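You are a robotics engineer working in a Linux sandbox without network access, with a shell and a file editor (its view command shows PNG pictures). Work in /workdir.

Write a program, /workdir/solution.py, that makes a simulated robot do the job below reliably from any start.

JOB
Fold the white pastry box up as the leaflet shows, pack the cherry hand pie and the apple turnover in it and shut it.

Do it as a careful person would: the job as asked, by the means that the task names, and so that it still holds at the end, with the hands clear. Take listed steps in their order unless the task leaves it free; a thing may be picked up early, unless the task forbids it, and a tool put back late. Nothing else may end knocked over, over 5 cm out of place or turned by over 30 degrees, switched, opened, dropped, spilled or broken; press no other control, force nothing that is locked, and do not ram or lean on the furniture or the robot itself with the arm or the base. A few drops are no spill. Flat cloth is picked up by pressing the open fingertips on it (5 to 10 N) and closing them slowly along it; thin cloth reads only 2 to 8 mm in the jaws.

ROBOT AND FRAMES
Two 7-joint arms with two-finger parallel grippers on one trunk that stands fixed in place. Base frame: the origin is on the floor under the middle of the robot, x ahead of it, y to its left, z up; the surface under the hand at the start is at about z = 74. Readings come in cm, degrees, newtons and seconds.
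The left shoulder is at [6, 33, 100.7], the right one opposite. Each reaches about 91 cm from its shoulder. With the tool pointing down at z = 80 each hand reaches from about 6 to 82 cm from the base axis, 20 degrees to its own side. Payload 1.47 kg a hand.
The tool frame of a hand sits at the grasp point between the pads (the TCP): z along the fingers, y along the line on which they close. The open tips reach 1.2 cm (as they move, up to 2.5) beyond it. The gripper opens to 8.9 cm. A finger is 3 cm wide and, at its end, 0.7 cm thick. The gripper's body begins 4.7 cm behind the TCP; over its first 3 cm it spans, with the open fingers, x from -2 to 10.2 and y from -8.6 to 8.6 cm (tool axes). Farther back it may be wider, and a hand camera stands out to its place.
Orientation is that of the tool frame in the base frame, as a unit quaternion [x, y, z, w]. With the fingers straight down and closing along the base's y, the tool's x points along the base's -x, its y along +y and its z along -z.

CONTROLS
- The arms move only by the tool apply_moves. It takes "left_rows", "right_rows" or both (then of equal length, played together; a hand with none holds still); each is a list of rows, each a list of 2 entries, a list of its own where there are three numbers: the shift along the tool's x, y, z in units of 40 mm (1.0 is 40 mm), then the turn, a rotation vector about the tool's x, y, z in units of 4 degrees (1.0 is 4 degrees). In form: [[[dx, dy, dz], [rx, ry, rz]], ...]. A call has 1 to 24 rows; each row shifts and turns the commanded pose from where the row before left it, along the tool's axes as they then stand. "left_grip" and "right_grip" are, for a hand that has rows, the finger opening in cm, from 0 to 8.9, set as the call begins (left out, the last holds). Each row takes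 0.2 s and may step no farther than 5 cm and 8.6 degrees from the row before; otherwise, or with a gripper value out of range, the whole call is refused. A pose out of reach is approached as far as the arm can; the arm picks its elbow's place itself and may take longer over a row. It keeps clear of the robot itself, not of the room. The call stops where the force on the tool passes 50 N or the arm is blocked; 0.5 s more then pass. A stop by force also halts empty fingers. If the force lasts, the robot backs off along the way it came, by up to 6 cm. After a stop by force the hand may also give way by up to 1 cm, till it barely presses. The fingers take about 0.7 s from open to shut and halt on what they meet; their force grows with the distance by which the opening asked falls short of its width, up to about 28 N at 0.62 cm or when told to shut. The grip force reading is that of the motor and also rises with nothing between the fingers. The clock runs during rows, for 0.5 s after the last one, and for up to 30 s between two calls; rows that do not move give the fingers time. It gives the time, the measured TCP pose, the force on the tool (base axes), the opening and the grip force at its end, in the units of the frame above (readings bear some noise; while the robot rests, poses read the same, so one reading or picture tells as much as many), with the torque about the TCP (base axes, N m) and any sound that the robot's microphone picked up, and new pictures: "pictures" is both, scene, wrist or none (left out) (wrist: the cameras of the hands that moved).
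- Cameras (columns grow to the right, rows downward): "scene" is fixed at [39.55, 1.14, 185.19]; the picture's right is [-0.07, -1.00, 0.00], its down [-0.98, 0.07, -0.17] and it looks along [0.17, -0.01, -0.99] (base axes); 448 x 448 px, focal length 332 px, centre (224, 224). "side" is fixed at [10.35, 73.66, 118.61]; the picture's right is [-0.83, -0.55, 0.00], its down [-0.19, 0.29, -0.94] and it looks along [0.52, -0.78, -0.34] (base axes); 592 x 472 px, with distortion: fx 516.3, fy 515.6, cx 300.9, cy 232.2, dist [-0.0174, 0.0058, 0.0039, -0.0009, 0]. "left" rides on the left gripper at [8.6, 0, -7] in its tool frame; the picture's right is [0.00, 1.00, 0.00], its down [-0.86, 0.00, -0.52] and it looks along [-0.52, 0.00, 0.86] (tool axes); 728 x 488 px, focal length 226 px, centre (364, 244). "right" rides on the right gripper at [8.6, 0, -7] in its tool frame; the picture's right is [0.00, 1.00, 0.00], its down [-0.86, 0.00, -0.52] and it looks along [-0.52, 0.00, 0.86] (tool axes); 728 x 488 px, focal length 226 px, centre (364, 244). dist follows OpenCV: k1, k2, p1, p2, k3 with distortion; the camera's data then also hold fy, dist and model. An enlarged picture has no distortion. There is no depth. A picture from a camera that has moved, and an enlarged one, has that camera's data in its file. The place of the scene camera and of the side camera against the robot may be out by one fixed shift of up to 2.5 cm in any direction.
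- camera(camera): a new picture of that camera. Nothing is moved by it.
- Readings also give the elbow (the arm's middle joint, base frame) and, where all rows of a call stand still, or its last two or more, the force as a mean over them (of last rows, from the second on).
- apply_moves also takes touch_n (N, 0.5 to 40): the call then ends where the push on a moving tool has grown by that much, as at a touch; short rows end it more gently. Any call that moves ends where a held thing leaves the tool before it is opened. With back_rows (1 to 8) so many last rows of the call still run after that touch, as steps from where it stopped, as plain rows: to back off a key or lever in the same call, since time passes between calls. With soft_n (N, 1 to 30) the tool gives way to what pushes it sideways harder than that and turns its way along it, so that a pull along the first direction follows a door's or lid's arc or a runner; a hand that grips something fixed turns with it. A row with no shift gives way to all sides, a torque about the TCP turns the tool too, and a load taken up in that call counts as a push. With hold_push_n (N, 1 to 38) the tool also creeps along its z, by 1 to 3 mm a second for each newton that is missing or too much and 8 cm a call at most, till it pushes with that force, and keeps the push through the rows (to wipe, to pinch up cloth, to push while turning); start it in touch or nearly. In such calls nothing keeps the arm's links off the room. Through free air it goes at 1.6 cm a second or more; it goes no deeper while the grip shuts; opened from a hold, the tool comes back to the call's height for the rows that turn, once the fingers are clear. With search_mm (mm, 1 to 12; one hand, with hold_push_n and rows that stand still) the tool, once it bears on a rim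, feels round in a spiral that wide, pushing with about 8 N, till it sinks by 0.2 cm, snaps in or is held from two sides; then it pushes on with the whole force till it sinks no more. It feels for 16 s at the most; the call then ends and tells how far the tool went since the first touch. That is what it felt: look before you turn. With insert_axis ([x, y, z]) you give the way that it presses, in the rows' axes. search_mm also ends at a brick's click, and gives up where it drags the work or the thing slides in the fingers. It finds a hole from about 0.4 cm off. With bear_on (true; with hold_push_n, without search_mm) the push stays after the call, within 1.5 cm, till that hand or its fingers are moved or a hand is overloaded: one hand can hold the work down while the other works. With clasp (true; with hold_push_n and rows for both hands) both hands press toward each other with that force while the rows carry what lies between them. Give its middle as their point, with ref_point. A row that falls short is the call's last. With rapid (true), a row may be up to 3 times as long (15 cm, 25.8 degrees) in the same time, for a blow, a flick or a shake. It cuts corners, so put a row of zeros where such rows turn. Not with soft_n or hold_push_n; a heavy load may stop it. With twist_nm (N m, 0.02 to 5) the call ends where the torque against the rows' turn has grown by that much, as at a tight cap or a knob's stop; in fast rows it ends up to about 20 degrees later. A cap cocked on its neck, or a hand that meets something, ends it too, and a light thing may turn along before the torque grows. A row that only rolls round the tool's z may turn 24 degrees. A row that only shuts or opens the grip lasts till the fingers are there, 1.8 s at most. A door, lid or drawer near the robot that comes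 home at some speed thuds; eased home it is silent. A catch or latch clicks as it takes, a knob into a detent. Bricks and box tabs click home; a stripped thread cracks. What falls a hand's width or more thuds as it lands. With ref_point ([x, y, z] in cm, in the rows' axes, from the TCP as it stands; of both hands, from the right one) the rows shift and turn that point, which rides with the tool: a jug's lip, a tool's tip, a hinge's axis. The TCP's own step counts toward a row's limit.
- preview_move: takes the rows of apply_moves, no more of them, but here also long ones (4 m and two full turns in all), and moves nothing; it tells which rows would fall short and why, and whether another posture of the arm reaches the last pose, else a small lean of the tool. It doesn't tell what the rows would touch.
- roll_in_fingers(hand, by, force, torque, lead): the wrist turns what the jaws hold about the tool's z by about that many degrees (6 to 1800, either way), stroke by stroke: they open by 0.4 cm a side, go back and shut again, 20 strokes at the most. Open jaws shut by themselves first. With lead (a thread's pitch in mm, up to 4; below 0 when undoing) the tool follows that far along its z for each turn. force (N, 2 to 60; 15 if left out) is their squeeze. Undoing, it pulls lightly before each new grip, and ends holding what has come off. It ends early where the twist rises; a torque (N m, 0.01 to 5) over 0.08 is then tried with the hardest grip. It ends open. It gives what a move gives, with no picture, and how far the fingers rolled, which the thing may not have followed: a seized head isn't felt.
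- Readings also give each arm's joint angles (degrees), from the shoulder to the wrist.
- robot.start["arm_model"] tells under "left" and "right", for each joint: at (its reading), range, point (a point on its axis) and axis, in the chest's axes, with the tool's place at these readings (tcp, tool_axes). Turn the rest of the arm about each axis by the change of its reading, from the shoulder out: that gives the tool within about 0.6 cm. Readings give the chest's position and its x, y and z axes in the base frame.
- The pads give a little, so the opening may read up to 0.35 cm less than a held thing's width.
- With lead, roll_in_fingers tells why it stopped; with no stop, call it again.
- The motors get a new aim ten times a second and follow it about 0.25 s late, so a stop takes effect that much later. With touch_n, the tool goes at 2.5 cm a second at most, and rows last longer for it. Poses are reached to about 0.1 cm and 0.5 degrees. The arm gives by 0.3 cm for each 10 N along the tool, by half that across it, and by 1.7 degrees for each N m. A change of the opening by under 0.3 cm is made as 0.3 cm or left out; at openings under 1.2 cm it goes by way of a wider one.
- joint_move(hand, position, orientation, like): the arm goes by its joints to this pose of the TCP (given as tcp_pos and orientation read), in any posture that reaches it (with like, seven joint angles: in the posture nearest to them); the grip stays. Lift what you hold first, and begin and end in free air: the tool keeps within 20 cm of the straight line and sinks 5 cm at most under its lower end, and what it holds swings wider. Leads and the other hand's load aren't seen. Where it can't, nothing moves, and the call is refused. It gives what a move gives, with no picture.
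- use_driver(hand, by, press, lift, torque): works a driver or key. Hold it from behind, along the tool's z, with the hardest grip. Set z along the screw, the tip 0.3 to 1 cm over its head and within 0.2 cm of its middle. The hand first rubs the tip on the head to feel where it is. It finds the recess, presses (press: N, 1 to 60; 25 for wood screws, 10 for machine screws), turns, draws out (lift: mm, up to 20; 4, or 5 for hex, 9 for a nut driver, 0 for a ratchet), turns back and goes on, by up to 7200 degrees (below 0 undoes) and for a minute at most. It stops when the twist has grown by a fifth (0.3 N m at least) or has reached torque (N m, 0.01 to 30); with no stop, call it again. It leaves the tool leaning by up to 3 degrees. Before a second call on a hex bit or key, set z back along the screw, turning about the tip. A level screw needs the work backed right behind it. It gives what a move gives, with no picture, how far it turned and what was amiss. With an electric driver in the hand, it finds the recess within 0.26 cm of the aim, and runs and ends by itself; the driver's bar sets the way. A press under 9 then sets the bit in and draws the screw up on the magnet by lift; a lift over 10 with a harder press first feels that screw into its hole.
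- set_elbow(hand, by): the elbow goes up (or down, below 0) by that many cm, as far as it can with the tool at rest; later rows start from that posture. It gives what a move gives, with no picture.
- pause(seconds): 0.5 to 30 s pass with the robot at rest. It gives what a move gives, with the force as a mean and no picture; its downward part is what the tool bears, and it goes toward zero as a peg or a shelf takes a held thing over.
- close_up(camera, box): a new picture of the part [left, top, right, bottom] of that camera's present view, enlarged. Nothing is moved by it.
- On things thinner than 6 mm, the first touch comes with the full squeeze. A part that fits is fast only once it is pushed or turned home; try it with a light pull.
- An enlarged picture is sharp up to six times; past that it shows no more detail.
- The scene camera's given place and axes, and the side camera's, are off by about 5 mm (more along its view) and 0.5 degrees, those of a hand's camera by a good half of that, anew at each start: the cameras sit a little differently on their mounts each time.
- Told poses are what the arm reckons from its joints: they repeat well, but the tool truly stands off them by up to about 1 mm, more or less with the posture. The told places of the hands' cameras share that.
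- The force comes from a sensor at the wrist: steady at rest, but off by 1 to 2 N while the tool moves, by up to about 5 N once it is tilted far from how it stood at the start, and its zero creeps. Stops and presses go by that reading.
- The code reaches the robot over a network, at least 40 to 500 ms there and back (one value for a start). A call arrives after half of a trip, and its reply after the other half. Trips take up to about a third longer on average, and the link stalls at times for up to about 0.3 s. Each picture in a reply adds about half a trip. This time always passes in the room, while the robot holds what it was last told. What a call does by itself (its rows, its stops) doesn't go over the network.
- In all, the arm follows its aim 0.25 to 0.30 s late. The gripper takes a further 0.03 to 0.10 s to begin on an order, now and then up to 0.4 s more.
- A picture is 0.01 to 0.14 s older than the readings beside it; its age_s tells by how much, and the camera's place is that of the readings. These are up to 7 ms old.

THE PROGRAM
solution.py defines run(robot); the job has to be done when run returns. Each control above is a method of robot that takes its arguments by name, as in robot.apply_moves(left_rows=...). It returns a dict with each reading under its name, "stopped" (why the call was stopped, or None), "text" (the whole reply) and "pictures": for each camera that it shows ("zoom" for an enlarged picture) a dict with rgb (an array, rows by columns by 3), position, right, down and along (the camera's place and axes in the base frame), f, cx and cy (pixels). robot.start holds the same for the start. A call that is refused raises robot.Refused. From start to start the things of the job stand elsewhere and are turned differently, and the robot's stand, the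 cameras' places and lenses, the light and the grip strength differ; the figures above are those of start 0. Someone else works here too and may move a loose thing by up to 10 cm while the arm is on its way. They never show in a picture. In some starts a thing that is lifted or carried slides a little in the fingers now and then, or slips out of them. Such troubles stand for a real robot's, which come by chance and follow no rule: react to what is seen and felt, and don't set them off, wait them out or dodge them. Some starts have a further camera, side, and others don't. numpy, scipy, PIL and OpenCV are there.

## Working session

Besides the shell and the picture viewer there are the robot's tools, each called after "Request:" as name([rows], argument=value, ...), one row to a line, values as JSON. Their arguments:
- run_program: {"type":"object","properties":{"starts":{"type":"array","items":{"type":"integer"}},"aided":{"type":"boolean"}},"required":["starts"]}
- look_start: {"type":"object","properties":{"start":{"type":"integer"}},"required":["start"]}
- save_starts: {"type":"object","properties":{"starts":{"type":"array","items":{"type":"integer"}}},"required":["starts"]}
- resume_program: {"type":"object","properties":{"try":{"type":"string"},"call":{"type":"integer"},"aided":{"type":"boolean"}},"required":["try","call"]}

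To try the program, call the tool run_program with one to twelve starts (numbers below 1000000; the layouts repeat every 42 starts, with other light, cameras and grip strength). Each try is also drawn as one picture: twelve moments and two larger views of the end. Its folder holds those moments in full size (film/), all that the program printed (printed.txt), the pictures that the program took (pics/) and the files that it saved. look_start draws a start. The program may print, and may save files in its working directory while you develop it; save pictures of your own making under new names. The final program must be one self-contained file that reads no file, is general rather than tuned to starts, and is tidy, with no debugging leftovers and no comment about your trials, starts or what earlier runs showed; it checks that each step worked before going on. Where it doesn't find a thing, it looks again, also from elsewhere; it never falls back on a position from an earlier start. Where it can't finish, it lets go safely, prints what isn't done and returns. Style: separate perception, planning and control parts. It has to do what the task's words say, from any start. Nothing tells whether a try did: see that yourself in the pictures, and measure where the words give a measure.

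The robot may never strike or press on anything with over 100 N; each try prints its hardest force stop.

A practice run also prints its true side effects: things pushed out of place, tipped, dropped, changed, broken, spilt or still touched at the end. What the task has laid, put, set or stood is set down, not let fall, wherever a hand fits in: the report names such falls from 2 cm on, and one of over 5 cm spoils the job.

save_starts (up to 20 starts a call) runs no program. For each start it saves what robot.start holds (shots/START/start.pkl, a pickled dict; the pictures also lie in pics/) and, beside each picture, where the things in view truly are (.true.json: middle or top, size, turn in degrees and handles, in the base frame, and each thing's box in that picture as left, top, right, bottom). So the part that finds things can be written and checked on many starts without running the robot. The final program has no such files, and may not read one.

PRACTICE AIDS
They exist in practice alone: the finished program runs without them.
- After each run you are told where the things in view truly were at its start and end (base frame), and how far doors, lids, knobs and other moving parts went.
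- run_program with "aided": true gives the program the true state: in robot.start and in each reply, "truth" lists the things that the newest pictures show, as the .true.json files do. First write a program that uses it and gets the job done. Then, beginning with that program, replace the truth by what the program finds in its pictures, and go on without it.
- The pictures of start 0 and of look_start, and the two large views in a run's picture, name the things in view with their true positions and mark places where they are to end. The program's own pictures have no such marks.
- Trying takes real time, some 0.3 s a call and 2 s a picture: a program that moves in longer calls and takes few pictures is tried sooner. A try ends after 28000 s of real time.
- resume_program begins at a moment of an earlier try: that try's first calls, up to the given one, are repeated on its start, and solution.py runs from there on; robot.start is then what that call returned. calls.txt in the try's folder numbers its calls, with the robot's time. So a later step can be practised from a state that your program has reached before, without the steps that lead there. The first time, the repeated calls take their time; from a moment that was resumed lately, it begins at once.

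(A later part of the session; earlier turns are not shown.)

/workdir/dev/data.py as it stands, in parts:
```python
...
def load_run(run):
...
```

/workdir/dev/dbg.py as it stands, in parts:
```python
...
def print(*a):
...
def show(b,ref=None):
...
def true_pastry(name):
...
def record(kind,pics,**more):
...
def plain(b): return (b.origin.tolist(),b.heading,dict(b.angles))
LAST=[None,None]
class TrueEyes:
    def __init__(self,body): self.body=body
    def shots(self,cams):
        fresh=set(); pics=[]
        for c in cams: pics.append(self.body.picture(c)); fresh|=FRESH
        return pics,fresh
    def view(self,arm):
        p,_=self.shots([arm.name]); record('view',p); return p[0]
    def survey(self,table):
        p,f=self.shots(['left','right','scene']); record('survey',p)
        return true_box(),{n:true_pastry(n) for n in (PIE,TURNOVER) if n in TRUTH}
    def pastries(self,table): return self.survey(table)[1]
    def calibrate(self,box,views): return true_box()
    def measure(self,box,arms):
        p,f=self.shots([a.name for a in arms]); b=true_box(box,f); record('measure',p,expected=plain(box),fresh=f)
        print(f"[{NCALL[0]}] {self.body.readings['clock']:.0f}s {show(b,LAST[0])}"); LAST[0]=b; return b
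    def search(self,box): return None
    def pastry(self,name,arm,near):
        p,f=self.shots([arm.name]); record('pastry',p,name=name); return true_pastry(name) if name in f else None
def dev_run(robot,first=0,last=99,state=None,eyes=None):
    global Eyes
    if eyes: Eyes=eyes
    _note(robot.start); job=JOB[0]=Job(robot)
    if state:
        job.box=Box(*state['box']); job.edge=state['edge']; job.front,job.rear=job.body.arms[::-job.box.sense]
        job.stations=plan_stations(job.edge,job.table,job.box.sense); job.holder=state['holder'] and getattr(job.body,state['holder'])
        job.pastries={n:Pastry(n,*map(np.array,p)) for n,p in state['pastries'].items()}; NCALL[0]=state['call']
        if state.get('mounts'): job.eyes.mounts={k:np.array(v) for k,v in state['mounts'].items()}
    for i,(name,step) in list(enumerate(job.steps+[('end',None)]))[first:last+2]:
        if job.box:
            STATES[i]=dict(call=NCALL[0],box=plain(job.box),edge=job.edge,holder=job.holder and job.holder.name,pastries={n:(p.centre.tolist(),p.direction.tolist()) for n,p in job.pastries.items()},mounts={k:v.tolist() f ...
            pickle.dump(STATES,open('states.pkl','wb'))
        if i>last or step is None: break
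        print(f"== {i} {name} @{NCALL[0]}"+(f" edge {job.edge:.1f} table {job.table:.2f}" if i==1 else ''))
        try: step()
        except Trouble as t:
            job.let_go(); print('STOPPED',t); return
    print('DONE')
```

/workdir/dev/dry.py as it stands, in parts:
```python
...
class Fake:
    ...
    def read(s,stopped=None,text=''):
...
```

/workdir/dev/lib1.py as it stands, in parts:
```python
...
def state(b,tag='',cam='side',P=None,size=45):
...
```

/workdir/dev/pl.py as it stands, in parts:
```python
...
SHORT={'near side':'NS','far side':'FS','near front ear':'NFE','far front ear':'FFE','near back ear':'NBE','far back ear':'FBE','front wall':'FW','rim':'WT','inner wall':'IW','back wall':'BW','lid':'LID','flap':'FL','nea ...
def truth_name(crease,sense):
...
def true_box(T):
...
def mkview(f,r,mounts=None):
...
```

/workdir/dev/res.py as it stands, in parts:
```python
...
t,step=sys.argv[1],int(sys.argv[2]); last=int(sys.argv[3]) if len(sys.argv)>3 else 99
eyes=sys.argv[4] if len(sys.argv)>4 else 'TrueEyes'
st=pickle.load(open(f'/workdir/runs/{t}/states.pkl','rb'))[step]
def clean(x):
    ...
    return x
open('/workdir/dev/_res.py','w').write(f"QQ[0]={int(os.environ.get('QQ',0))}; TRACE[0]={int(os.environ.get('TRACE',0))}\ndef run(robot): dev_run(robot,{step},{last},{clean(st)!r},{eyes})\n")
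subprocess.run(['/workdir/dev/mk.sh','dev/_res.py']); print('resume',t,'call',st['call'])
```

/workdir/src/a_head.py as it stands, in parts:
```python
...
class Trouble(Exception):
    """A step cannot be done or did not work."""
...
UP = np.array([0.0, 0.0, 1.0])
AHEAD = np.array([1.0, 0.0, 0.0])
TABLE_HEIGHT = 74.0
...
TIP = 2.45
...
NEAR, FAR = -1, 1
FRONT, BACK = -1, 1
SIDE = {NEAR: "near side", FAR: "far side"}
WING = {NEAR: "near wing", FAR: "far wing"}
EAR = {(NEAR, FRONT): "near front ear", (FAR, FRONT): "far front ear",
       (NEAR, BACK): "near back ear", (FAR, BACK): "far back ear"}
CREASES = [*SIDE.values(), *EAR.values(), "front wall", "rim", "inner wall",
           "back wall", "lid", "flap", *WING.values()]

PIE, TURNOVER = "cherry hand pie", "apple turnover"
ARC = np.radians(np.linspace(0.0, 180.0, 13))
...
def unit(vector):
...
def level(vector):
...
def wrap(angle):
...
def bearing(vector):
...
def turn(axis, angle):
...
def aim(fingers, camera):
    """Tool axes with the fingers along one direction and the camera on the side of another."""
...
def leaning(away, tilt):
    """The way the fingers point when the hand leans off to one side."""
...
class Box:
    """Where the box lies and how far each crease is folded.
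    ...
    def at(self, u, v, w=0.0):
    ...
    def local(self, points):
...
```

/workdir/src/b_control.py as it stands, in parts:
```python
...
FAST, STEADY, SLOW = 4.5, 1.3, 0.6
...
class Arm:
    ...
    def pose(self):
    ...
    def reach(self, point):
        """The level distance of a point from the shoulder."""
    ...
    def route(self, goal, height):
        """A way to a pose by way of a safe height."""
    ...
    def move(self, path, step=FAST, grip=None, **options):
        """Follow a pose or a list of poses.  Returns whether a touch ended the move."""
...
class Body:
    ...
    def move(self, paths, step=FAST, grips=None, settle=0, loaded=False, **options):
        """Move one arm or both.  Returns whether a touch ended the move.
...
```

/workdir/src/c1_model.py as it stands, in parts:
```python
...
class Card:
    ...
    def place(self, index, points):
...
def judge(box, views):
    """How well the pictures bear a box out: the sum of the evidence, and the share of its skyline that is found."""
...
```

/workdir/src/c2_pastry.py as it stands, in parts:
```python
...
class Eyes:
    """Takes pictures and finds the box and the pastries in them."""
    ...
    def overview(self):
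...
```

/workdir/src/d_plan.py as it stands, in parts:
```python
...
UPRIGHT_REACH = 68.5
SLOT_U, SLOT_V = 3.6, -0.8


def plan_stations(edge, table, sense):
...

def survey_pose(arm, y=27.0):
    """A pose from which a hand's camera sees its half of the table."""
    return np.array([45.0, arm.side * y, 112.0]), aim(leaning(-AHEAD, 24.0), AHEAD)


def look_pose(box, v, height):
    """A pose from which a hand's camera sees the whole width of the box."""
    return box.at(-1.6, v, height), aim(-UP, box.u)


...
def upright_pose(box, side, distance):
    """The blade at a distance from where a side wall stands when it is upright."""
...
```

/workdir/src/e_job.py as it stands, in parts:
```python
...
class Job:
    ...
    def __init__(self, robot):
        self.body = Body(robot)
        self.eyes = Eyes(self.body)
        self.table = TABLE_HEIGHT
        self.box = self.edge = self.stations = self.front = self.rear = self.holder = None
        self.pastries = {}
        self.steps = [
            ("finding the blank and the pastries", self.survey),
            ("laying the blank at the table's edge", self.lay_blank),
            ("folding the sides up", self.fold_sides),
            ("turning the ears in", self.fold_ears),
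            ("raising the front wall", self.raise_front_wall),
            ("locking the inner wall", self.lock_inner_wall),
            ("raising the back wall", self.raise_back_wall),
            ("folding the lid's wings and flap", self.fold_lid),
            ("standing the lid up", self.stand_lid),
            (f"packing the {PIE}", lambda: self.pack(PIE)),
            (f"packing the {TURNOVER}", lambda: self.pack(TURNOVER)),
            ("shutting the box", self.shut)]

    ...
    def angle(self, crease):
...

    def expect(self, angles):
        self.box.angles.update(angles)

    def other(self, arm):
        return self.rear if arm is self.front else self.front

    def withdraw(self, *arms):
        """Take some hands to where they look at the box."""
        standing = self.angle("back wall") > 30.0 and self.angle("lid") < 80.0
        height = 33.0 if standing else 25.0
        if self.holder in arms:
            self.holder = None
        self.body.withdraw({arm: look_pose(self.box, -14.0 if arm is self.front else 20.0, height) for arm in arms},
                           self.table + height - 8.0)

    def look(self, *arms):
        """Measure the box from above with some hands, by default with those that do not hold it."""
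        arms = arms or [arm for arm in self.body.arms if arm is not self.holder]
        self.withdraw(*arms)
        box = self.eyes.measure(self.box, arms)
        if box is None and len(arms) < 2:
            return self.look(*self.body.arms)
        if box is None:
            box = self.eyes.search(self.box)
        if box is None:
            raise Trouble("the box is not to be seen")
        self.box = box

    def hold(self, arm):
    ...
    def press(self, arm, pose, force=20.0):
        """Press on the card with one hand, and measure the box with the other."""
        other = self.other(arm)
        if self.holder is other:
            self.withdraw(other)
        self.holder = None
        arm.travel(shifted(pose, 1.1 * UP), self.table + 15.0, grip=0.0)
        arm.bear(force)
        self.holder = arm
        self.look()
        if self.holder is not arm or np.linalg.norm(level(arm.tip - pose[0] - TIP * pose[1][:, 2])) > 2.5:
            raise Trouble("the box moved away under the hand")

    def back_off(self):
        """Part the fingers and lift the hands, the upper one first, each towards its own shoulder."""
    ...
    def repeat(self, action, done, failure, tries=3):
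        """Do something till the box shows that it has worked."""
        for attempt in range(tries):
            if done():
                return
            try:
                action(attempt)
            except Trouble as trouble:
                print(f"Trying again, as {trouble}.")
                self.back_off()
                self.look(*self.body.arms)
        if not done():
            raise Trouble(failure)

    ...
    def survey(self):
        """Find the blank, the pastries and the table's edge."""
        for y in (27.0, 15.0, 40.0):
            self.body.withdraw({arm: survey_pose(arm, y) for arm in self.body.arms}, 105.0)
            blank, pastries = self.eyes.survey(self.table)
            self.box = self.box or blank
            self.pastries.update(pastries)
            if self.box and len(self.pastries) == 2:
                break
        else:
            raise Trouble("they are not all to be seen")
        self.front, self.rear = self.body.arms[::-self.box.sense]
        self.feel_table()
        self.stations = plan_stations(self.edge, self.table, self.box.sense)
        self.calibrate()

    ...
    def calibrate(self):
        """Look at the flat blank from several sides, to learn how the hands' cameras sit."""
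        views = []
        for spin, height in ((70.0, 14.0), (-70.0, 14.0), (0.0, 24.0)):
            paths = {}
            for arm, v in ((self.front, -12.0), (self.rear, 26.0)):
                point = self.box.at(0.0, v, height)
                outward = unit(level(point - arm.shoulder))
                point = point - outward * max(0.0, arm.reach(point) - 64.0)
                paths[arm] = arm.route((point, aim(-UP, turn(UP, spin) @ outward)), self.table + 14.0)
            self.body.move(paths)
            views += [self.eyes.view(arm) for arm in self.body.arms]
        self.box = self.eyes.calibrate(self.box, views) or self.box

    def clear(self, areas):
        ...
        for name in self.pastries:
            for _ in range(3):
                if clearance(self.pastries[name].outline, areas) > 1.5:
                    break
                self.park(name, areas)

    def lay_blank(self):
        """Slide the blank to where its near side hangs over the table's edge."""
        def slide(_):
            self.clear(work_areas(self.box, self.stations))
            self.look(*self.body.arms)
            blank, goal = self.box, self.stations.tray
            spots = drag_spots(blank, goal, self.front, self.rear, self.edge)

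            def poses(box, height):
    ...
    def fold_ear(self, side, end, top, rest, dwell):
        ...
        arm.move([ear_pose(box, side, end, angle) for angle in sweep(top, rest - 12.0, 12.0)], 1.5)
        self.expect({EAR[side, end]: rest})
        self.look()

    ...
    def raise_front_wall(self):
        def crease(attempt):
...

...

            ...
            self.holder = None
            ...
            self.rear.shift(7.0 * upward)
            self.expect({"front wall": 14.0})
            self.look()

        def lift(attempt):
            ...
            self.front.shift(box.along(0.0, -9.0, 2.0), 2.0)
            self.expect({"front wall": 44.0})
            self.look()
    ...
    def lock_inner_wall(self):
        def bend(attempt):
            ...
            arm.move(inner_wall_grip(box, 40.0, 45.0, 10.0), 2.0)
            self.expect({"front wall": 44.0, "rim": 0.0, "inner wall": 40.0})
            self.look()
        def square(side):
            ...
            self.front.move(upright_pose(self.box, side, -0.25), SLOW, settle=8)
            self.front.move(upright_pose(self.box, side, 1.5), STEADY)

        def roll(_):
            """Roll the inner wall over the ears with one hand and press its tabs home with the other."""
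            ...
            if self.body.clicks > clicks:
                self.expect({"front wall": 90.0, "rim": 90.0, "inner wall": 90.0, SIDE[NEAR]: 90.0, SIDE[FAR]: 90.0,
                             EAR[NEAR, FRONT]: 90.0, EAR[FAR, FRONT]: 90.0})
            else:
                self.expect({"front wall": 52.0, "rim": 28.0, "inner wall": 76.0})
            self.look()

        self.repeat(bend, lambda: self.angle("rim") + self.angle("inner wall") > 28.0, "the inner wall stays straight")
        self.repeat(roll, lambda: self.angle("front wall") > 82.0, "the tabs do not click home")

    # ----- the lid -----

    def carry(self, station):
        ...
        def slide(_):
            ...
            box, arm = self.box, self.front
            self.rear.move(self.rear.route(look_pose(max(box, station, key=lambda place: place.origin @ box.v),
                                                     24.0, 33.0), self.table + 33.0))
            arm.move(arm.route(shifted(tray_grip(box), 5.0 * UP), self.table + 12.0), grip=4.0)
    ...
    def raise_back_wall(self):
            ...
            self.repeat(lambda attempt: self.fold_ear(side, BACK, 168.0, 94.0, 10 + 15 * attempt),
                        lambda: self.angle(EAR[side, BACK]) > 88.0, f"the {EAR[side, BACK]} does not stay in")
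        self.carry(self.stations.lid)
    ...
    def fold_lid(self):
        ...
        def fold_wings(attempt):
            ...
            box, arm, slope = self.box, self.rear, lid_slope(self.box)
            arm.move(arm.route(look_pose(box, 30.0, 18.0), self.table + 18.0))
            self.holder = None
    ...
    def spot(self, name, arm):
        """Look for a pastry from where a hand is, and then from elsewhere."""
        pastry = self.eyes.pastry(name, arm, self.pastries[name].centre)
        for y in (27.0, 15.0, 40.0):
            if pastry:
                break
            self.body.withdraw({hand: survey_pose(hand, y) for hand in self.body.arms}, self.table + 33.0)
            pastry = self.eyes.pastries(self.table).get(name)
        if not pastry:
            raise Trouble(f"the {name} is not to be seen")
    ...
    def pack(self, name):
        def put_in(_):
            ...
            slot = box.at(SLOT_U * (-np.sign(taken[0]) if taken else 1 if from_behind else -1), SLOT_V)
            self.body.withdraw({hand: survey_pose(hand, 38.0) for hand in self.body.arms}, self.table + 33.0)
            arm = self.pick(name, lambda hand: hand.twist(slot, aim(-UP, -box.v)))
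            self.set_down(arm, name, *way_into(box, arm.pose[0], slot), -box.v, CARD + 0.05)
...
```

```bash
cd /workdir && cp -r src /workdir/dev/src_backup_a && python3 - <<'E'
s=open('/workdir/src/e_job.py').read()
def rep(a,b,n=1):
    global s
    assert s.count(a)==n,(a,s.count(a))
    s=s.replace(a,b)
rep("""        self.pastries = {}
        self.steps""","""        self.pastries = {}
        self.free, self.loose = set(CREASES), set()
        self.steps""")
rep("""    def expect(self, angles):
        self.box.angles.update(angles)
""","""    def expect(self, angles):
        \"\"\"Note where some creases should stand now; the next look measures them afresh.\"\"\"
        self.box.angles.update(angles)
        self.loose.update(angles)
""")
rep("""        self.body.withdraw({arm: look_pose(self.box, -14.0 if arm is self.front else 20.0, height) for arm in arms},
                           self.table + height - 8.0)
""","""        self.body.withdraw({arm: look_pose(arm, self.box, -21.0 if arm is self.front else 20.0, height) for arm in arms},
                           self.table + height - 8.0)

    def overlook(self, y):
        \"\"\"Take both hands to where they see the whole table.\"\"\"
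        self.holder = None
        self.body.withdraw({arm: survey_pose(arm, y) for arm in self.body.arms}, self.table + 33.0)
""")
rep("""        self.withdraw(*arms)
        box = self.eyes.measure(self.box, arms)
        if box is None and len(arms) < 2:
            return self.look(*self.body.arms)
        if box is None:
            box = self.eyes.search(self.box)
        if box is None:
            raise Trouble("the box is not to be seen")
        self.box = box
""","""        box = self.measure(arms)
        if box is None and len(arms) < 2:
            box = self.measure(self.body.arms)
        if box is None:
            self.overlook(SURVEY_PLACES[0])
            found = self.eyes.search(self.box, self.free, self.eyes.overview())
            if found is None:
                raise Trouble("the box is not to be seen")
            self.box = found
            box = self.measure(self.body.arms) or found
        self.box, self.loose = box, set()

    def measure(self, arms):
        self.withdraw(*arms)
        return self.eyes.measure(self.box, self.loose, self.free, [self.eyes.view(arm.name) for arm in arms])
""")
rep("""        self.holder = arm
        self.look()
        if self.holder is not arm or np.linalg.norm(level(arm.tip - pose[0] - TIP * pose[1][:, 2])) > 2.5:
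            raise""","""        self.holder, spot = arm, self.box.local(pose[0] + TIP * pose[1][:, 2])
        self.look()
        if self.holder is not arm or np.linalg.norm(level(self.box.local(arm.tip) - spot)) > 2.5:
            raise""")
rep("""                self.back_off()
                self.look(*self.body.arms)
""","""                self.back_off()
                self.loose.update(self.free)
                self.look(*self.body.arms)
""")
rep("""        for y in (27.0, 15.0, 40.0):
            self.body.withdraw({arm: survey_pose(arm, y) for arm in self.body.arms}, 105.0)
            blank, pastries = self.eyes.survey(self.table)
            self.box = self.box or blank
            self.pastries.update(pastries)
""","""        for y in SURVEY_PLACES:
            self.overlook(y)
            views = self.eyes.overview()
            self.box = self.box or self.eyes.search(Box(self.table * UP, 90.0), (), views)
            self.pastries = self.eyes.pastries(views, self.pastries, self.table)
""")
rep("""        views = []
        for spin, height in ((70.0, 14.0), (-70.0, 14.0), (0.0, 24.0)):
            paths = {}
            for arm, v in ((self.front, -12.0), (self.rear, 26.0)):
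                point = self.box.at(0.0, v, height)
                outward = unit(level(point - arm.shoulder))
                point = point - outward * max(0.0, arm.reach(point) - 64.0)
                paths[arm] = arm.route((point, aim(-UP, turn(UP, spin) @ outward)), self.table + 14.0)
            self.body.move(paths)
            views += [self.eyes.view(arm) for arm in self.body.arms]
        self.box = self.eyes.calibrate(self.box, views) or self.box
""","""        for _ in range(3):
            views = []
            for spin, height in ((70.0, 14.0), (-70.0, 14.0), (0.0, 24.0)):
                self.body.move({arm: arm.route(study_pose(arm, self.box.at(0.0, v, height), spin), self.table + 14.0)
                                for arm, v in ((self.front, -12.0), (self.rear, 26.0))})
                views += [self.eyes.view(arm.name) for arm in self.body.arms]
            blank = self.eyes.calibrate(self.box, views)
            if blank:
                self.box = blank
                return
            self.look()
        print("The views of the blank do not agree; the cameras are taken as told.")
""")
rep("""            self.expect({EAR[side, end]: rest})
""" if False else """        self.expect({EAR[side, end]: rest})
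""","""        self.expect({EAR[side, end]: rest, SIDE[side]: self.angle(SIDE[side])})
""")
rep("""            self.expect({"front wall": 14.0})""","""            self.expect({"front wall": 14.0, SIDE[NEAR]: self.angle(SIDE[NEAR])})""")
rep("""            self.expect({"front wall": 44.0})""","""            self.expect({"front wall": 41.0})""")
rep("""self.expect({"front wall": 44.0, "rim": 0.0, "inner wall": 40.0})""","""self.expect({"front wall": 41.0, "rim": 0.0, "inner wall": 40.0})""")
rep("""            self.front.move(upright_pose(self.box, side, 1.5), STEADY)
""","""            self.front.move(upright_pose(self.box, side, 1.5), STEADY)
            self.expect({SIDE[side]: 89.0, EAR[side, FRONT]: 87.0})
""")
rep("""                self.expect({"front wall": 90.0, "rim": 90.0, "inner wall": 90.0, SIDE[NEAR]: 90.0, SIDE[FAR]: 90.0,
                             EAR[NEAR, FRONT]: 90.0, EAR[FAR, FRONT]: 90.0})
            else:
                self.expect({"front wall": 52.0, "rim": 28.0, "inner wall": 76.0})
""","""                self.box.angles.update(dict.fromkeys(TRAY, 90.0))
                self.expect({"front wall": 90.0})
            else:
                self.expect({"front wall": 52.0, "rim": 35.0, "inner wall": 76.0})
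""")
rep("""        self.repeat(roll, lambda: self.angle("front wall") > 82.0, "the tabs do not click home")
""","""        self.repeat(roll, lambda: self.angle("front wall") > 82.0, "the tabs do not click home")
        self.free -= TRAY
""")
rep("""            self.rear.move(self.rear.route(look_pose(max(box, station, key=lambda place: place.origin @ box.v),
                                                     24.0, 33.0), self.table + 33.0))""","""            rearmost = max(box, station, key=lambda place: place.origin @ box.v)
            self.rear.move(self.rear.route(look_pose(self.rear, rearmost, 24.0, 33.0), self.table + 33.0))""")
rep("arm.route(look_pose(box, 30.0, 18.0)","arm.route(look_pose(arm, box, 30.0, 18.0)")
rep("lambda: self.angle(EAR[side, BACK]) > 88.0","lambda: self.angle(EAR[side, BACK]) > 86.0")
rep("""        pastry = self.eyes.pastry(name, arm, self.pastries[name].centre)
        for y in (27.0, 15.0, 40.0):
            if pastry:
                break
            self.body.withdraw({hand: survey_pose(hand, y) for hand in self.body.arms}, self.table + 33.0)
            pastry = self.eyes.pastries(self.table).get(name)
""","""        views = [self.eyes.view(arm.name)]
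        pastry = self.eyes.pastries(views, self.pastries, self.table, self.pastries[name].centre).get(name)
        for y in SURVEY_PLACES:
            if pastry:
                break
            self.overlook(y)
            pastry = self.eyes.pastries(self.eyes.overview(), self.pastries, self.table).get(name)
""")
rep("""            self.body.withdraw({hand: survey_pose(hand, 38.0) for hand in self.body.arms}, self.table + 33.0)
""","""            self.overlook(38.0)
""")
open('/workdir/src/e_job.py','w').write(s)

s=open('/workdir/src/d_plan.py').read()
rep("""def survey_pose(arm, y=27.0):""","""def survey_pose(arm, y):""")
rep("aim(leaning(-AHEAD, 24.0), AHEAD)","aim(leaning(-AHEAD, 34.0), AHEAD)")
rep('''def look_pose(box, v, height):
    """A pose from which a hand's camera sees the whole width of the box."""
    return box.at(-1.6, v, height), aim(-UP, box.u)
''','''def within_reach(arm, point):
    """The nearest point at the same height that a hand reaches with its fingers pointing down."""
    limit = np.sqrt((UPRIGHT_REACH - 2.0) ** 2 - (point[2] - TABLE_HEIGHT) ** 2)
    return point - unit(level(point - arm.shoulder)) * max(0.0, arm.reach(point) - limit)


def look_pose(arm, box, v, height):
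    """A pose from which a hand's camera sees the whole width of the box."""
    return within_reach(arm, box.at(-1.6, v, height)), aim(-UP, box.u)


def study_pose(arm, point, spin):
    """A pose over a point, with the camera turned off the way in which the arm reaches out."""
    return within_reach(arm, point), aim(-UP, turn(UP, spin) @ level(point - arm.shoulder))
''')
rep("SLOT_U, SLOT_V = 3.6, -0.8\n","SLOT_U, SLOT_V = 3.6, -0.8\nSURVEY_PLACES = (27.0, 15.0, 40.0)\n")
open('/workdir/src/d_plan.py','w').write(s)

s=open('/workdir/src/a_head.py').read()
rep('''           "back wall", "lid", "flap", *WING.values()]
''','''           "back wall", "lid", "flap", *WING.values()]
TRAY = {*SIDE.values(), EAR[NEAR, FRONT], EAR[FAR, FRONT], "front wall", "rim", "inner wall"}
''')
open('/workdir/src/a_head.py','w').write(s)

s=open('/workdir/dev/dbg.py').read()
a=s.index('class TrueEyes'); b=s.index('def dev_run')
s=s[:a]+'''_view,_measure,_search,_past,_cal=Eyes.view,Eyes.measure,Eyes.search,Eyes.pastries,Eyes.calibrate
def _dview(self,camera):
    v=_view(self,camera); v.n=NPIC[0]; v.fresh=set(FRESH); return v
def _rec(kind,views,**more):
    record(kind,[{'n':v.n} for v in views],mounts=dict(JOB[0].eyes.mounts),fresh=set().union(*[v.fresh for v in views]),**more)
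def versus(b,views):
    if b is None: return 'NONE'
    t=f"q {judge(b,[v for v in views if v.camera!='scene'])[1]:.2f}"
    if not TRUTH: return t
    fresh=set().union(*[v.fresh for v in views]); tb=true_box(); d=tb.local(b.origin)
    bad=[f"{SHORT[c]}={b.angles[c]:.0f}/{tb.angles[c]:.0f}" for c in CREASES if truth_name(c,tb.sense) in fresh and abs(b.angles[c]-tb.angles[c])>(12 if c in('rim','inner wall','flap') else 5)]
    if np.abs(d[:2]).max()>0.4 or abs(wrap(b.heading-tb.heading))>1.2: bad.append('POSE')
    return t+f" err {d[0]:+.2f} {d[1]:+.2f} {wrap(b.heading-tb.heading):+.1f} "+('BAD '+' '.join(bad) if bad else '')
def _dmeasure(expected,loose,free,views):
    t=time.process_time(); b=_measure(expected,loose,free,views); t=time.process_time()-t
    _rec('measure',views,expected=plain(expected),loose=set(loose),free=set(free),got=b and plain(b))
    print(f"[{NCALL[0]}] {JOB[0].body.readings['clock']:.0f}s {''.join(v.camera[0] for v in views)} {show(b,LAST[0]) if b else ''} | {versus(b,views)} cpu {t:.1f}"); LAST[0]=b or LAST[0]; return b
def _dsearch(shape,loose,views):
    t=time.process_time(); b=_search(shape,loose,views); t=time.process_time()-t
    _rec('search',views,expected=plain(shape),loose=set(loose),got=b and plain(b))
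    print(f"[{NCALL[0]}] search {show(b) if b else ''} | {versus(b,views)} cpu {t:.1f}"); return b
def _dcal(self,blank,views):
    b=_cal(self,blank,views); _rec('calibrate',views,expected=plain(blank))
    print(f"[{NCALL[0]}] calibrate {show(b) if b else ''} | {versus(b,views)} each {[round(float(judge(b or blank,[v])[1]),2) for v in views]}"); return b
def _dpast(views,known,table,around=None):
    P=_past(views,known,table,around); _rec('pastries',views,known={n:(p.centre,p.direction) for n,p in known.items()},around=around); t=''
    for n,p in P.items():
        t+=f" {n[0]} {p.centre[:2]} {bearing(p.direction):.0f}"
        if n in TRUTH:
            q=true_pastry(n); e=np.linalg.norm(level(p.centre-q.centre)); a=wrap(bearing(p.direction)-bearing(q.direction)); t+=f" err {e:.1f} {a:+.0f}"+(' BAD' if e>1.5 or abs(a)>15 else '')
    print(f"[{NCALL[0]}] pastries{t}"); return P
Eyes.view,Eyes.calibrate=_dview,_dcal
Eyes.measure,Eyes.search,Eyes.pastries=map(staticmethod,(_dmeasure,_dsearch,_dpast))
'''+s[b:]
s=s.replace("""def dev_run(robot,first=0,last=99,state=None,eyes=None):
    global Eyes
    if eyes: Eyes=eyes
""","""def dev_run(robot,first=0,last=99,state=None):
""")
s=s.replace("        if state.get('mounts')","        if first>5: job.free-=TRAY\n        if state.get('mounts')")
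open('/workdir/dev/dbg.py','w').write(s)
s=open('/workdir/dev/res.py').read()
s=s.replace("eyes=sys.argv[4] if len(sys.argv)>4 else 'TrueEyes'\n","").replace(",{eyes})",")")
open('/workdir/dev/res.py','w').write(s)
E
echo "def run(robot): dev_run(robot)" > dev/aided.py; dev/mk.sh dev/aided.py; cat > dev/t9.py <<'E'
exec(open('/workdir/dev/pl.py').read())
import time
for s in (0,2,7,9,10,18):
    R=load_run(f'041_start{s}'); r=[r for r in R if r['kind']=='survey'][0]; V=[mkview(f,r) for f in r['files']]
    t=time.time(); b=Eyes.search(Box(74*UP,90.0),(),V); tb=true_box(r['truth']); print(s,tb.local(b.origin),wrap(b.heading-tb.heading),judge(b,V[:2]),time.time()-t)
    print({n:p.centre for n,p in Eyes.pastries(V,{},74.0).items()},[r['truth'][n]['centre'] for n in (PIE,TURNOVER)])
    E=Eyes.__new__(Eyes); E.mounts={'left':0,'right':0}; V=[mkview(r['files'][0],r) for r in R if r['kind']=='view']; c=E.calibrate(b,V); print('   ',c and tb.local(c.origin),[round(judge(c,[v])[1],2) for v in V])
E
python3 dev/t9.py
```

```text
0 [-0.22  0.34  0.  ] 0.21809903827647759 (np.float64(507.2837239026011), np.float64(0.9858156028368794)) 1.9547357559204102
{'cherry hand pie': array([71.  , 32.15, 74.  ]), 'apple turnover': array([ 54.2, -45.2,  74. ])} [[71.8, 32.7, 75.0], [54.7, -45.5, 75.0]]
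    [0.08 0.1  0.  ] [np.float64(0.99), np.float64(1.0), np.float64(0.93), np.float64(0.88), np.float64(0.95), np.float64(1.0)]
2 [ 0.49 -0.2   0.  ] 0.16125292108768008 (np.float64(261.32822933476206), np.float64(0.71)) 1.9302165508270264
{'cherry hand pie': array([88.15, 31.8 , 74.  ]), 'apple turnover': array([ 65.05, -50.1 ,  74.  ])} [[88.2, 31.3, 75.0], [65.3, -50.1, 75.0]]
    [-0.02 -0.13  0.  ] [np.float64(1.0), np.float64(0.97), np.float64(0.94), np.float64(0.98), np.float64(0.94), np.float64(0.97)]
7 [-0.27 -0.1   0.  ] -0.26039188527892065 (np.float64(467.60165971236853), np.float64(1.0)) 1.971306562423706
{'cherry hand pie': array([69.25, 39.5 , 74.  ]), 'apple turnover': array([ 67.15, -33.65,  74.  ])} [[69.5, 39.6, 75.0], [67.6, -33.4, 75.0]]
    [-0.13  0.05  0.  ] [np.float64(1.0), np.float64(1.0), np.float64(1.0), np.float64(1.0), np.float64(1.0), np.float64(1.0)]
9 [0.38 0.4  0.  ] 0.06881216842919002 (np.float64(480.346787045312), np.float64(0.9863429438543247)) 1.9456124305725098
{'cherry hand pie': array([81.15, 46.15, 74.  ]), 'apple turnover': array([ 57. , -17.2,  74. ])} [[81.1, 45.8, 75.0], [56.6, -17.5, 75.0]]
    [0.02 0.18 0.  ] [np.float64(1.0), np.float64(1.0), np.float64(1.0), np.float64(1.0), np.float64(1.0), np.float64(1.0)]
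10 [-0.42 -0.46  0.  ] 0.12858385158864394 (np.float64(407.1485787305895), np.float64(0.9394409937888198)) 1.9930698871612549
{'cherry hand pie': array([60.85, 30.75, 74.  ]), 'apple turnover': array([ 77.3 , -25.25,  74.  ])} [[60.7, 31.5, 75.0], [77.6, -24.8, 75.0]]
    [-0.09 -0.14  0.  ] [np.float64(1.0), np.float64(1.0), np.float64(0.97), np.float64(1.0), np.float64(0.99), np.float64(1.0)]
18 [-0.02  0.05  0.  ] -0.06695260711168771 (np.float64(416.230917619981), np.float64(0.9915966386554622)) 1.9373846054077148
{'cherry hand pie': array([66.8 , 34.95, 74.  ]), 'apple turnover': array([ 59.8 , -38.55,  74.  ])} [[67.1, 34.8, 75.0], [60.0, -39.1, 75.0]]
    [ 2.56 -0.3   0.  ] [np.float64(1.0), np.float64(0.88), np.float64(1.0), np.float64(0.98), np.float64(0.97), np.float64(0.91)]
```

Request:
run_program(starts=[1,10,16,18], aided=true)

```text
start 1: the program ran to its end; ended at 180 s after 95 calls; force stops 0; side effects: none; picture: runs/049_start1/film.png
truly, at the start (base frame, cm): white pastry box middle [65.2, -17.5, 74.1], turned 24.0 degrees; cherry hand pie middle [74.0, 20.2, 75.0], turned 173.0 degrees; white pastry box inside top [65.2, -17.4, 74.2], turned 24.0 degrees; apple turnover middle [85.3, -36.7, 75.0], turned -117.0 degrees; white pastry box left front ear middle [59.3, -33.0, 74.1], turned to -0.0 degrees (shut 90.0, open 0.0); white pastry box left side middle [54.5, -22.4, 74.1], turned to 0.0 degrees (shut 90.0, open 0.0); white pastry box left back ear middle [49.7, -11.8, 74.1], turned to 0.0 degrees (shut 90.0, open 0.0); white pastry box front wall middle [70.0, -28.2, 74.1], turned to -0.0 degrees (shut 90.0, open 0.0); white pastry box wall top middle [71.3, -30.9, 74.1], turned to -0.0 degrees (shut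 90.0, open 0.0); white pastry box inner wall middle [72.5, -33.5, 74.1], turned to -0.0 degrees (shut 90.0, open 0.0); white pastry box back wall middle [60.4, -6.9, 74.1], turned to -0.0 degrees (shut 90.0, open 0.0); white pastry box left lid wing middle [45.6, -0.8, 74.1], turned to 0.0 degrees (shut 90.0, open 0.0)
truly, at the end (base frame, cm): white pastry box middle [53.4, -8.3, 74.1], turned 1.0 degrees; cherry hand pie middle [74.0, 20.2, 75.0], turned 173.0 degrees; white pastry box inside top [53.4, -8.2, 74.2], turned 1.0 degrees; apple turnover middle [85.3, -36.7, 75.0], turned -117.0 degrees; white pastry box left lid wing middle [42.1, 14.9, 74.1], turned to 0.1 degrees (shut 90.0, open 0.0); white pastry box inner wall middle [53.7, -25.8, 74.1], turned to 0.2 degrees (shut 90.0, open 0.0); white pastry box lid middle [53.0, 14.7, 74.1], turned to 0.0 degrees (shut 90.0, open 0.0); white pastry box wall top middle [53.6, -22.9, 74.1], turned to -0.0 degrees (shut 90.0, open 0.0); white pastry box left front ear middle [41.8, -20.1, 74.1], turned to -0.0 degrees (shut 90.0, open 0.0); white pastry box left back ear middle [41.4, 3.1, 74.1], turned to -0.0 degrees (shut 90.0, open 0.0); white pastry box front wall middle [53.6, -19.9, 74.1], turned to 0.0 degrees (shut 90.0, open 0.0); white pastry box lid flap middle [52.8, 25.6, 74.1], turned to 0.6 degrees (shut 90.0, open 0.0); white pastry box back wall middle [53.2, 3.4, 74.1], turned to -0.0 degrees (shut 90.0, open 0.0); white pastry box right lid wing middle [63.9, 15.3, 74.1], turned to 1.2 degrees (shut 90.0, open 0.0); white pastry box right front ear middle [65.3, -19.7, 74.4], turned to 0.2 degrees (shut 90.0, open 0.0); white pastry box left side middle [41.6, -8.5, 74.1], turned to 0.3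 degrees (shut 90.0, open 0.0)
truly, parts that move: white pastry box left front ear turns from 90 (shut) to 0 (open) degrees: -0 at the start, -0.4 to -0 on the way, -0 at the end; white pastry box left side turns from 90 (shut) to 0 (open) degrees: 0 at the start, 0 to 7 on the way, 0.3 at the end; white pastry box left back ear turns from 90 (shut) to 0 (open) degrees: 0 at the start, -0.4 to 0 on the way, -0 at the end; white pastry box front wall turns from 90 (shut) to 0 (open) degrees: -0 at the start, -0 to 0.3 on the way, 0 at the end; white pastry box wall top turns from 90 (shut) to 0 (open) degrees: -0 at the start, -0.1 to -0 on the way, -0 at the end; white pastry box inner wall turns from 90 (shut) to 0 (open) degrees: -0 at the start, -0 to 0.2 on the way, 0.2 at the end; white pastry box back wall turns from 90 (shut) to 0 (open) degrees: -0 at the start, -0 to 8.2 on the way, -0 at the end; white pastry box left lid wing turns from 90 (shut) to 0 (open) degrees: 0 at the start, 0 to 0.1 on the way, 0.1 at the end
@52   !! 52 left hand out of reach, : row 17 (row 17: the arm would meet the other arm; short by 0.8 cm and 0.0 degrees)
@53   !! 53 left hand out of reach, : row 1 (row 1: the arm would meet the other arm; short by 0.8 cm and 0.0 degrees)
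@53 Trying again, as the left hand did not get where it was sent.
@55   !! 55 left hand out of reach, : row 1 (row 1: the arm would meet the other arm; short by 2.0 cm and 0.0 degrees)
@68   !! 68 left hand out of reach, : row 6 (row 6: the arm would meet the other arm; short by 2.1 cm and 2.0 degrees)
@68 Trying again, as the left hand did not get where it was sent.
@70   !! 70 left hand out of reach, : row 4 (row 4: the arm would meet the other arm; short by 0.6 cm and 0.0 degrees)
@83   !! 83 left hand out of reach, : row 5 (row 5: the arm would meet the other arm; short by 3.4 cm and 3.0 degrees)
@83 Trying again, as the left hand did not get where it was sent.
@85   !! 85 left hand out of reach, : row 1 (row 1: the arm would meet the other arm; short by 1.7 cm and 0.0 degrees)
@95 STOPPED the far side stays flat

start 10: the program ran to its end; ended at 310 s after 151 calls; force stops 3, the hardest at 165 N; side effects: none; picture: runs/049_start10/film.png
truly, at the start (base frame, cm): white pastry box middle [50.2, 2.2, 74.1], turned 34.0 degrees; cherry hand pie middle [60.7, 31.5, 75.0], turned 36.0 degrees; white pastry box inside top [50.2, 2.3, 74.2], turned 34.0 degrees; apple turnover middle [77.6, -24.8, 75.0], turned -15.0 degrees; white pastry box lid middle [37.5, 21.3, 74.1], turned to -0.0 degrees (shut 90.0, open 0.0); white pastry box right lid wing middle [46.3, 27.7, 74.1], turned to 0.0 degrees (shut 90.0, open 0.0); white pastry box back wall middle [43.8, 11.9, 74.1], turned to -0.0 degrees (shut 90.0, open 0.0); white pastry box lid flap middle [31.5, 30.4, 74.1], turned to 0.0 degrees (shut 90.0, open 0.0); white pastry box right back ear middle [53.6, 18.4, 74.1], turned to 0.0 degrees (shut 90.0, open 0.0); white pastry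 box left lid wing middle [28.2, 15.6, 74.1], turned to 0.0 degrees (shut 90.0, open 0.0); white pastry box left back ear middle [34.0, 5.3, 74.1], turned to 0.0 degrees (shut 90.0, open 0.0); white pastry box right side middle [60.1, 8.7, 74.1], turned to -0.0 degrees (shut 90.0, open 0.0); white pastry box left side middle [40.4, -4.4, 74.1], turned to 0.0 degrees (shut 90.0, open 0.0)
truly, at the end (base frame, cm): white pastry box middle [48.2, -2.0, 74.1], turned 1.0 degrees; cherry hand pie middle [60.4, 38.1, 75.0], turned 89.0 degrees; white pastry box inside top [48.2, -1.9, 74.2], turned 1.0 degrees; apple turnover middle [77.6, -24.8, 75.0], turned -15.0 degrees; white pastry box lid middle [47.9, 20.9, 74.1], turned to -0.8 degrees (shut 90.0, open 0.0); white pastry box inner wall middle [48.5, -19.5, 74.1], turned to 0.1 degrees (shut 90.0, open 0.0); white pastry box left lid wing middle [36.9, 21.2, 74.1], turned to -0.0 degrees (shut 90.0, open 0.0); white pastry box wall top middle [48.4, -16.6, 74.1], turned to -0.1 degrees (shut 90.0, open 0.0); white pastry box back wall middle [48.0, 9.6, 74.1], turned to 0.6 degrees (shut 90.0, open 0.0); white pastry box front wall middle [48.4, -13.7, 74.1], turned to 0.0 degrees (shut 90.0, open 0.0); white pastry box left back ear middle [36.3, 9.4, 74.1], turned to 0.7 degrees (shut 90.0, open 0.0); white pastry box right front ear middle [59.3, -12.9, 76.7], turned to -36.7 degrees (shut 90.0, open 0.0); white pastry box left front ear middle [36.6, -13.9, 74.1], turned to 0.3 degrees (shut 90.0, open 0.0); white pastry box right back ear middle [59.0, 9.1, 76.7], turned to -38.0 degrees (shut 90.0, open 0.0); white pastry box lid flap middle [47.7, 31.8, 74.1], turned to 0.2 degrees (shut 90.0, open 0.0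); white pastry box right lid wing middle [58.7, 21.5, 74.2], turned to 1.3 degrees (shut 90.0, open 0.0)
truly, parts that move: white pastry box lid turns from 90 (shut) to 0 (open) degrees: -0 at the start, -0.8 to 6.4 on the way, -0.8 at the end; white pastry box right lid wing turns from 90 (shut) to 0 (open) degrees: 0 at the start, 0 to 1.3 on the way, 1.3 at the end; white pastry box back wall turns from 90 (shut) to 0 (open) degrees: -0 at the start, -0 to 14.9 on the way, 0.6 at the end; white pastry box lid flap turns from 90 (shut) to 0 (open) degrees: 0 at the start, -0.2 to 0.2 on the way, 0.2 at the end; white pastry box right back ear turns from 90 (shut) to 0 (open) degrees: 0 at the start, -75.7 to 0 on the way, -38 at the end; white pastry box left lid wing turns from 90 (shut) to 0 (open) degrees: 0 at the start, 0 to 0.1 on the way, -0 at the end; white pastry box left back ear turns from 90 (shut) to 0 (open) degrees: 0 at the start, 0 to 0.9 on the way, 0.7 at the end; white pastry box right side turns from 90 (shut) to 0 (open) degrees: -0 at the start, -0 to 162.6 on the way, 88.9 at the end
@66   !! 66 left hand out of reach, : row 1 (row 1: the arm would meet the other arm; short by 0.5 cm and 0.0 degrees)
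@66 Trying again, as the left hand did not get where it was sent.
@68   !! 68 left hand out of reach, : row 1 (row 1: the arm would meet the other arm; short by 1.9 cm and 0.0 degrees)
@69 The left arm keeps its posture, as the robot refused a call: it found no way there; nothing moved.
@84 Trying again, as the box moved away under the hand.
@112 Trying again, as a move was stopped: stopped in row 8 (left hand): the force on the tool passed its limit at 114 N (the readings are from after the stop); the commanded pose is now the measured one.
@126 Trying again, as a move was stopped: stopped in row 8 (left hand): the force on the tool passed its limit at 64 N (the readings are from after the stop); the commanded pose is now the measured one.
@140 Trying again, as a move was stopped: stopped in row 8 (left hand): the force on the tool passed its limit at 165 N (the readings are from after the stop); the commanded pose is now the measured one.
@151 STOPPED the near side does not stay up

start 16: the program ran to its end; ended at 758 s after 381 calls; force stops 0; side effects: none; picture: runs/049_start16/film.png
truly, at the start (base frame, cm): white pastry box middle [60.6, -1.8, 74.1], turned -150.0 degrees; cherry hand pie middle [66.2, 22.9, 75.0], turned -46.0 degrees; white pastry box inside top [60.7, -1.9, 74.2], turned -150.0 degrees; apple turnover middle [68.9, -48.8, 75.0], turned 7.0 degrees; white pastry box right back ear middle [56.3, -17.8, 74.1], turned to 0.0 degrees (shut 90.0, open 0.0); white pastry box right side middle [50.4, -7.8, 74.1], turned to 0.0 degrees (shut 90.0, open 0.0); white pastry box right lid wing middle [63.0, -27.5, 74.1], turned to 0.0 degrees (shut 90.0, open 0.0); white pastry box right front ear middle [44.6,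 2.3, 74.1], turned to -0.0 degrees (shut 90.0, open 0.0); white pastry box back wall middle [66.5, -11.9, 74.1], turned to -0.0 degrees (shut 90.0, open 0.0); white pastry box lid middle [72.2, -21.6, 74.1], turned to 0.0 degrees (shut 90.0, open 0.0); white pastry box front wall middle [54.7, 8.3, 74.1], turned to -0.0 degrees (shut 90.0, open 0.0); white pastry box wall top middle [53.2, 10.8, 74.1], turned to -0.0 degrees (shut 90.0, open 0.0)
truly, at the end (base frame, cm): white pastry box middle [52.1, -2.7, 74.1], turned 176.0 degrees; cherry hand pie middle [48.7, -2.0, 75.2], turned -94.0 degrees; white pastry box inside top [52.1, -2.8, 74.2], turned 176.0 degrees; apple turnover middle [55.7, -2.5, 75.2], turned 87.0 degrees; white pastry box wall top middle [52.8, 6.0, 79.5], turned to 86.1 degrees (shut 90.0, open 0.0); white pastry box back wall middle [51.4, -11.7, 76.8], turned to 87.8 degrees (shut 90.0, open 0.0); white pastry box front wall middle [52.8, 6.3, 76.8], turned to 89.5 degrees (shut 90.0, open 0.0); white pastry box inner wall middle [52.8, 5.7, 76.9], turned to 93.1 degrees (shut 90.0, open 0.0); white pastry box lid flap middle [52.7, 5.4, 77.1], turned to 87.2 degrees (shut 90.0, open 0.0); white pastry box right back ear middle [45.2, -10.9, 76.8], turned to 89.6 degrees (shut 90.0, open 0.0); white pastry box right front ear middle [46.6, 6.5, 76.8], turned to 89.6 degrees (shut 90.0, open 0.0); white pastry box left back ear middle [57.7, -11.9, 76.8], turned to 89.6 degrees (shut 90.0, open 0.0); white pastry box left front ear middle [59.0, 5.5, 76.8], turned to 89.6 degrees (shut 90.0, open 0.0); white pastry box lid middle [52.1, -3.3, 79.4], turned to 92.7 degrees (shut 90.0, open 0.0); white pastry box right lid wing middle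 [43.5, -2.2, 77.3], turned to 93.8 degrees (shut 90.0, open 0.0); white pastry box right side middle [43.0, -2.0, 76.8], turned to 89.3 degrees (shut 90.0, open 0.0)
truly, parts that move: white pastry box right back ear turns from 90 (shut) to 0 (open) degrees: 0 at the start, -69.3 to 163 on the way, 89.6 at the end; white pastry box right side turns from 90 (shut) to 0 (open) degrees: 0 at the start, 0 to 160.7 on the way, 89.3 at the end; white pastry box right lid wing turns from 90 (shut) to 0 (open) degrees: 0 at the start, 0 to 170.2 on the way, 93.8 at the end; white pastry box right front ear turns from 90 (shut) to 0 (open) degrees: -0 at the start, -69.4 to 145.7 on the way, 89.6 at the end; white pastry box back wall turns from 90 (shut) to 0 (open) degrees: -0 at the start, -1.4 to 90.5 on the way, 87.8 at the end; white pastry box lid turns from 90 (shut) to 0 (open) degrees: 0 at the start, -2.1 to 92.7 on the way, 92.7 at the end; white pastry box front wall turns from 90 (shut) to 0 (open) degrees: -0 at the start, -0 to 90.4 on the way, 89.5 at the end; white pastry box wall top turns from 90 (shut) to 0 (open) degrees: -0 at the start, -0.1 to 89.6 on the way, 86.1 at the end
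@381 DONE

start 18: the program ran to its end; ended at 588 s after 293 calls; force stops 1, the hardest at 54 N; side effects: none; picture: runs/049_start18/film.png
truly, at the start (base frame, cm): white pastry box middle [40.2, 2.7, 74.1], turned 165.0 degrees; cherry hand pie middle [67.1, 34.8, 75.0], turned -65.0 degrees; white pastry box inside top [40.2, 2.6, 74.2], turned 165.0 degrees; apple turnover middle [60.0, -39.1, 75.0], turned -112.0 degrees; white pastry box inner wall middle [44.8, 19.6, 74.1], turned to -0.0 degrees (shut 90.0, open 0.0); white pastry box wall top middle [44.0, 16.8, 74.1], turned to -0.0 degrees (shut 90.0, open 0.0); white pastry box front wall middle [43.3, 13.9, 74.1], turned to -0.0 degrees (shut 90.0, open 0.0); white pastry box left front ear middle [54.6, 10.9, 74.1], turned to -0.0 degrees (shut 90.0, open 0.0); white pastry box right front ear middle [31.9, 17.0, 74.1], turned to -0.0 degrees (shut 90.0, open 0.0); white pastry box left back ear middle [48.6, -11.6, 74.1], turned to 0.0 degrees (shut 90.0, open 0.0); white pastry box left side middle [51.6, -0.4, 74.1], turned to -0.0 degrees (shut 90.0, open 0.0); white pastry box left lid wing middle [44.7, -22.7, 74.1], turned to 0.0 degrees (shut 90.0, open 0.0); white pastry box back wall middle [37.2, -8.6, 74.1], turned to -0.0 degrees (shut 90.0, open 0.0); white pastry box lid middle [34.3, -19.5, 74.1], turned to -0.0 degrees (shut 90.0, open 0.0); white pastry box right side middle [28.8, 5.7, 74.1], turned to -0.0 degrees (shut 90.0, open 0.0); white pastry box lid flap middle [31.4, -30.0, 74.1], turned to 0.0 degrees (shut 90.0, open 0.0)
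truly, at the end (base frame, cm): white pastry box middle [36.6, 34.1, 74.1], turned -180.0 degrees; cherry hand pie middle [67.1, 34.8, 75.0], turned -65.0 degrees; white pastry box inside top [36.6, 34.0, 74.2], turned -180.0 degrees; apple turnover middle [60.0, -39.1, 75.0], turned -112.0 degrees; white pastry box inner wall middle [36.5, 48.8, 78.0], turned to 65.6 degrees (shut 90.0, open 0.0); white pastry box right lid wing middle [25.8, 10.7, 74.3], turned to 0.1 degrees (shut 90.0, open 0.0); white pastry box lid middle [36.7, 11.2, 74.3], turned to -1.9 degrees (shut 90.0, open 0.0); white pastry box wall top middle [36.5, 48.6, 75.3], turned to 13.5 degrees (shut 90.0, open 0.0); white pastry box right back ear middle [30.4, 25.5, 76.8], turned to 92.8 degrees (shut 90.0, open 0.0); white pastry box right front ear middle [30.3, 43.4, 76.8], turned to 79.2 degrees (shut 90.0, open 0.0); white pastry box left front ear middle [42.8, 43.5, 76.8], turned to 78.1 degrees (shut 90.0, open 0.0); white pastry box lid flap middle [36.7, 0.3, 74.2], turned to 0.3 degrees (shut 90.0, open 0.0); white pastry box front wall middle [36.5, 45.7, 74.6], turned to 11.3 degrees (shut 90.0, open 0.0); white pastry box back wall middle [36.6, 22.5, 74.2], turned to 1.8 degrees (shut 90.0, open 0.0); white pastry box left back ear middle [42.9, 25.5, 76.8], turned to 91.9 degrees (shut 90.0, open 0.0); white pastry box left lid wing middle [47.6, 10.8, 74.3], turned to 1.2 degrees (shut 90.0, open 0.0)
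truly, parts that move: white pastry box inner wall turns from 90 (shut) to 0 (open) degrees: -0 at the start, -1.7 to 139.9 on the way, 65.6 at the end; white pastry box wall top turns from 90 (shut) to 0 (open) degrees: -0 at the start, -1.3 to 84.7 on the way, 13.5 at the end; white pastry box front wall turns from 90 (shut) to 0 (open) degrees: -0 at the start, -0.8 to 90.5 on the way, 11.3 at the end; white pastry box left front ear turns from 90 (shut) to 0 (open) degrees: -0 at the start, -75.3 to 145.8 on the way, 78.1 at the end; white pastry box right front ear turns from 90 (shut) to 0 (open) degrees: -0 at the start, -72.3 to 147.6 on the way, 79.2 at the end; white pastry box left back ear turns from 90 (shut) to 0 (open) degrees: 0 at the start, -78.9 to 165.2 on the way, 91.9 at the end; white pastry box left side turns from 90 (shut) to 0 (open) degrees: -0 at the start, -0 to 163.5 on the way, 89.3 at the end; white pastry box left lid wing turns from 90 (shut) to 0 (open) degrees: 0 at the start, 0 to 1.4 on the way, 1.2 at the end
@81 Trying again, as a move was stopped: stopped in row 3 (right hand): the force on the tool passed its limit at 54 N (the readings are from after the stop); the commanded pose is now the measured one.
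@293 STOPPED the box does not slide
```

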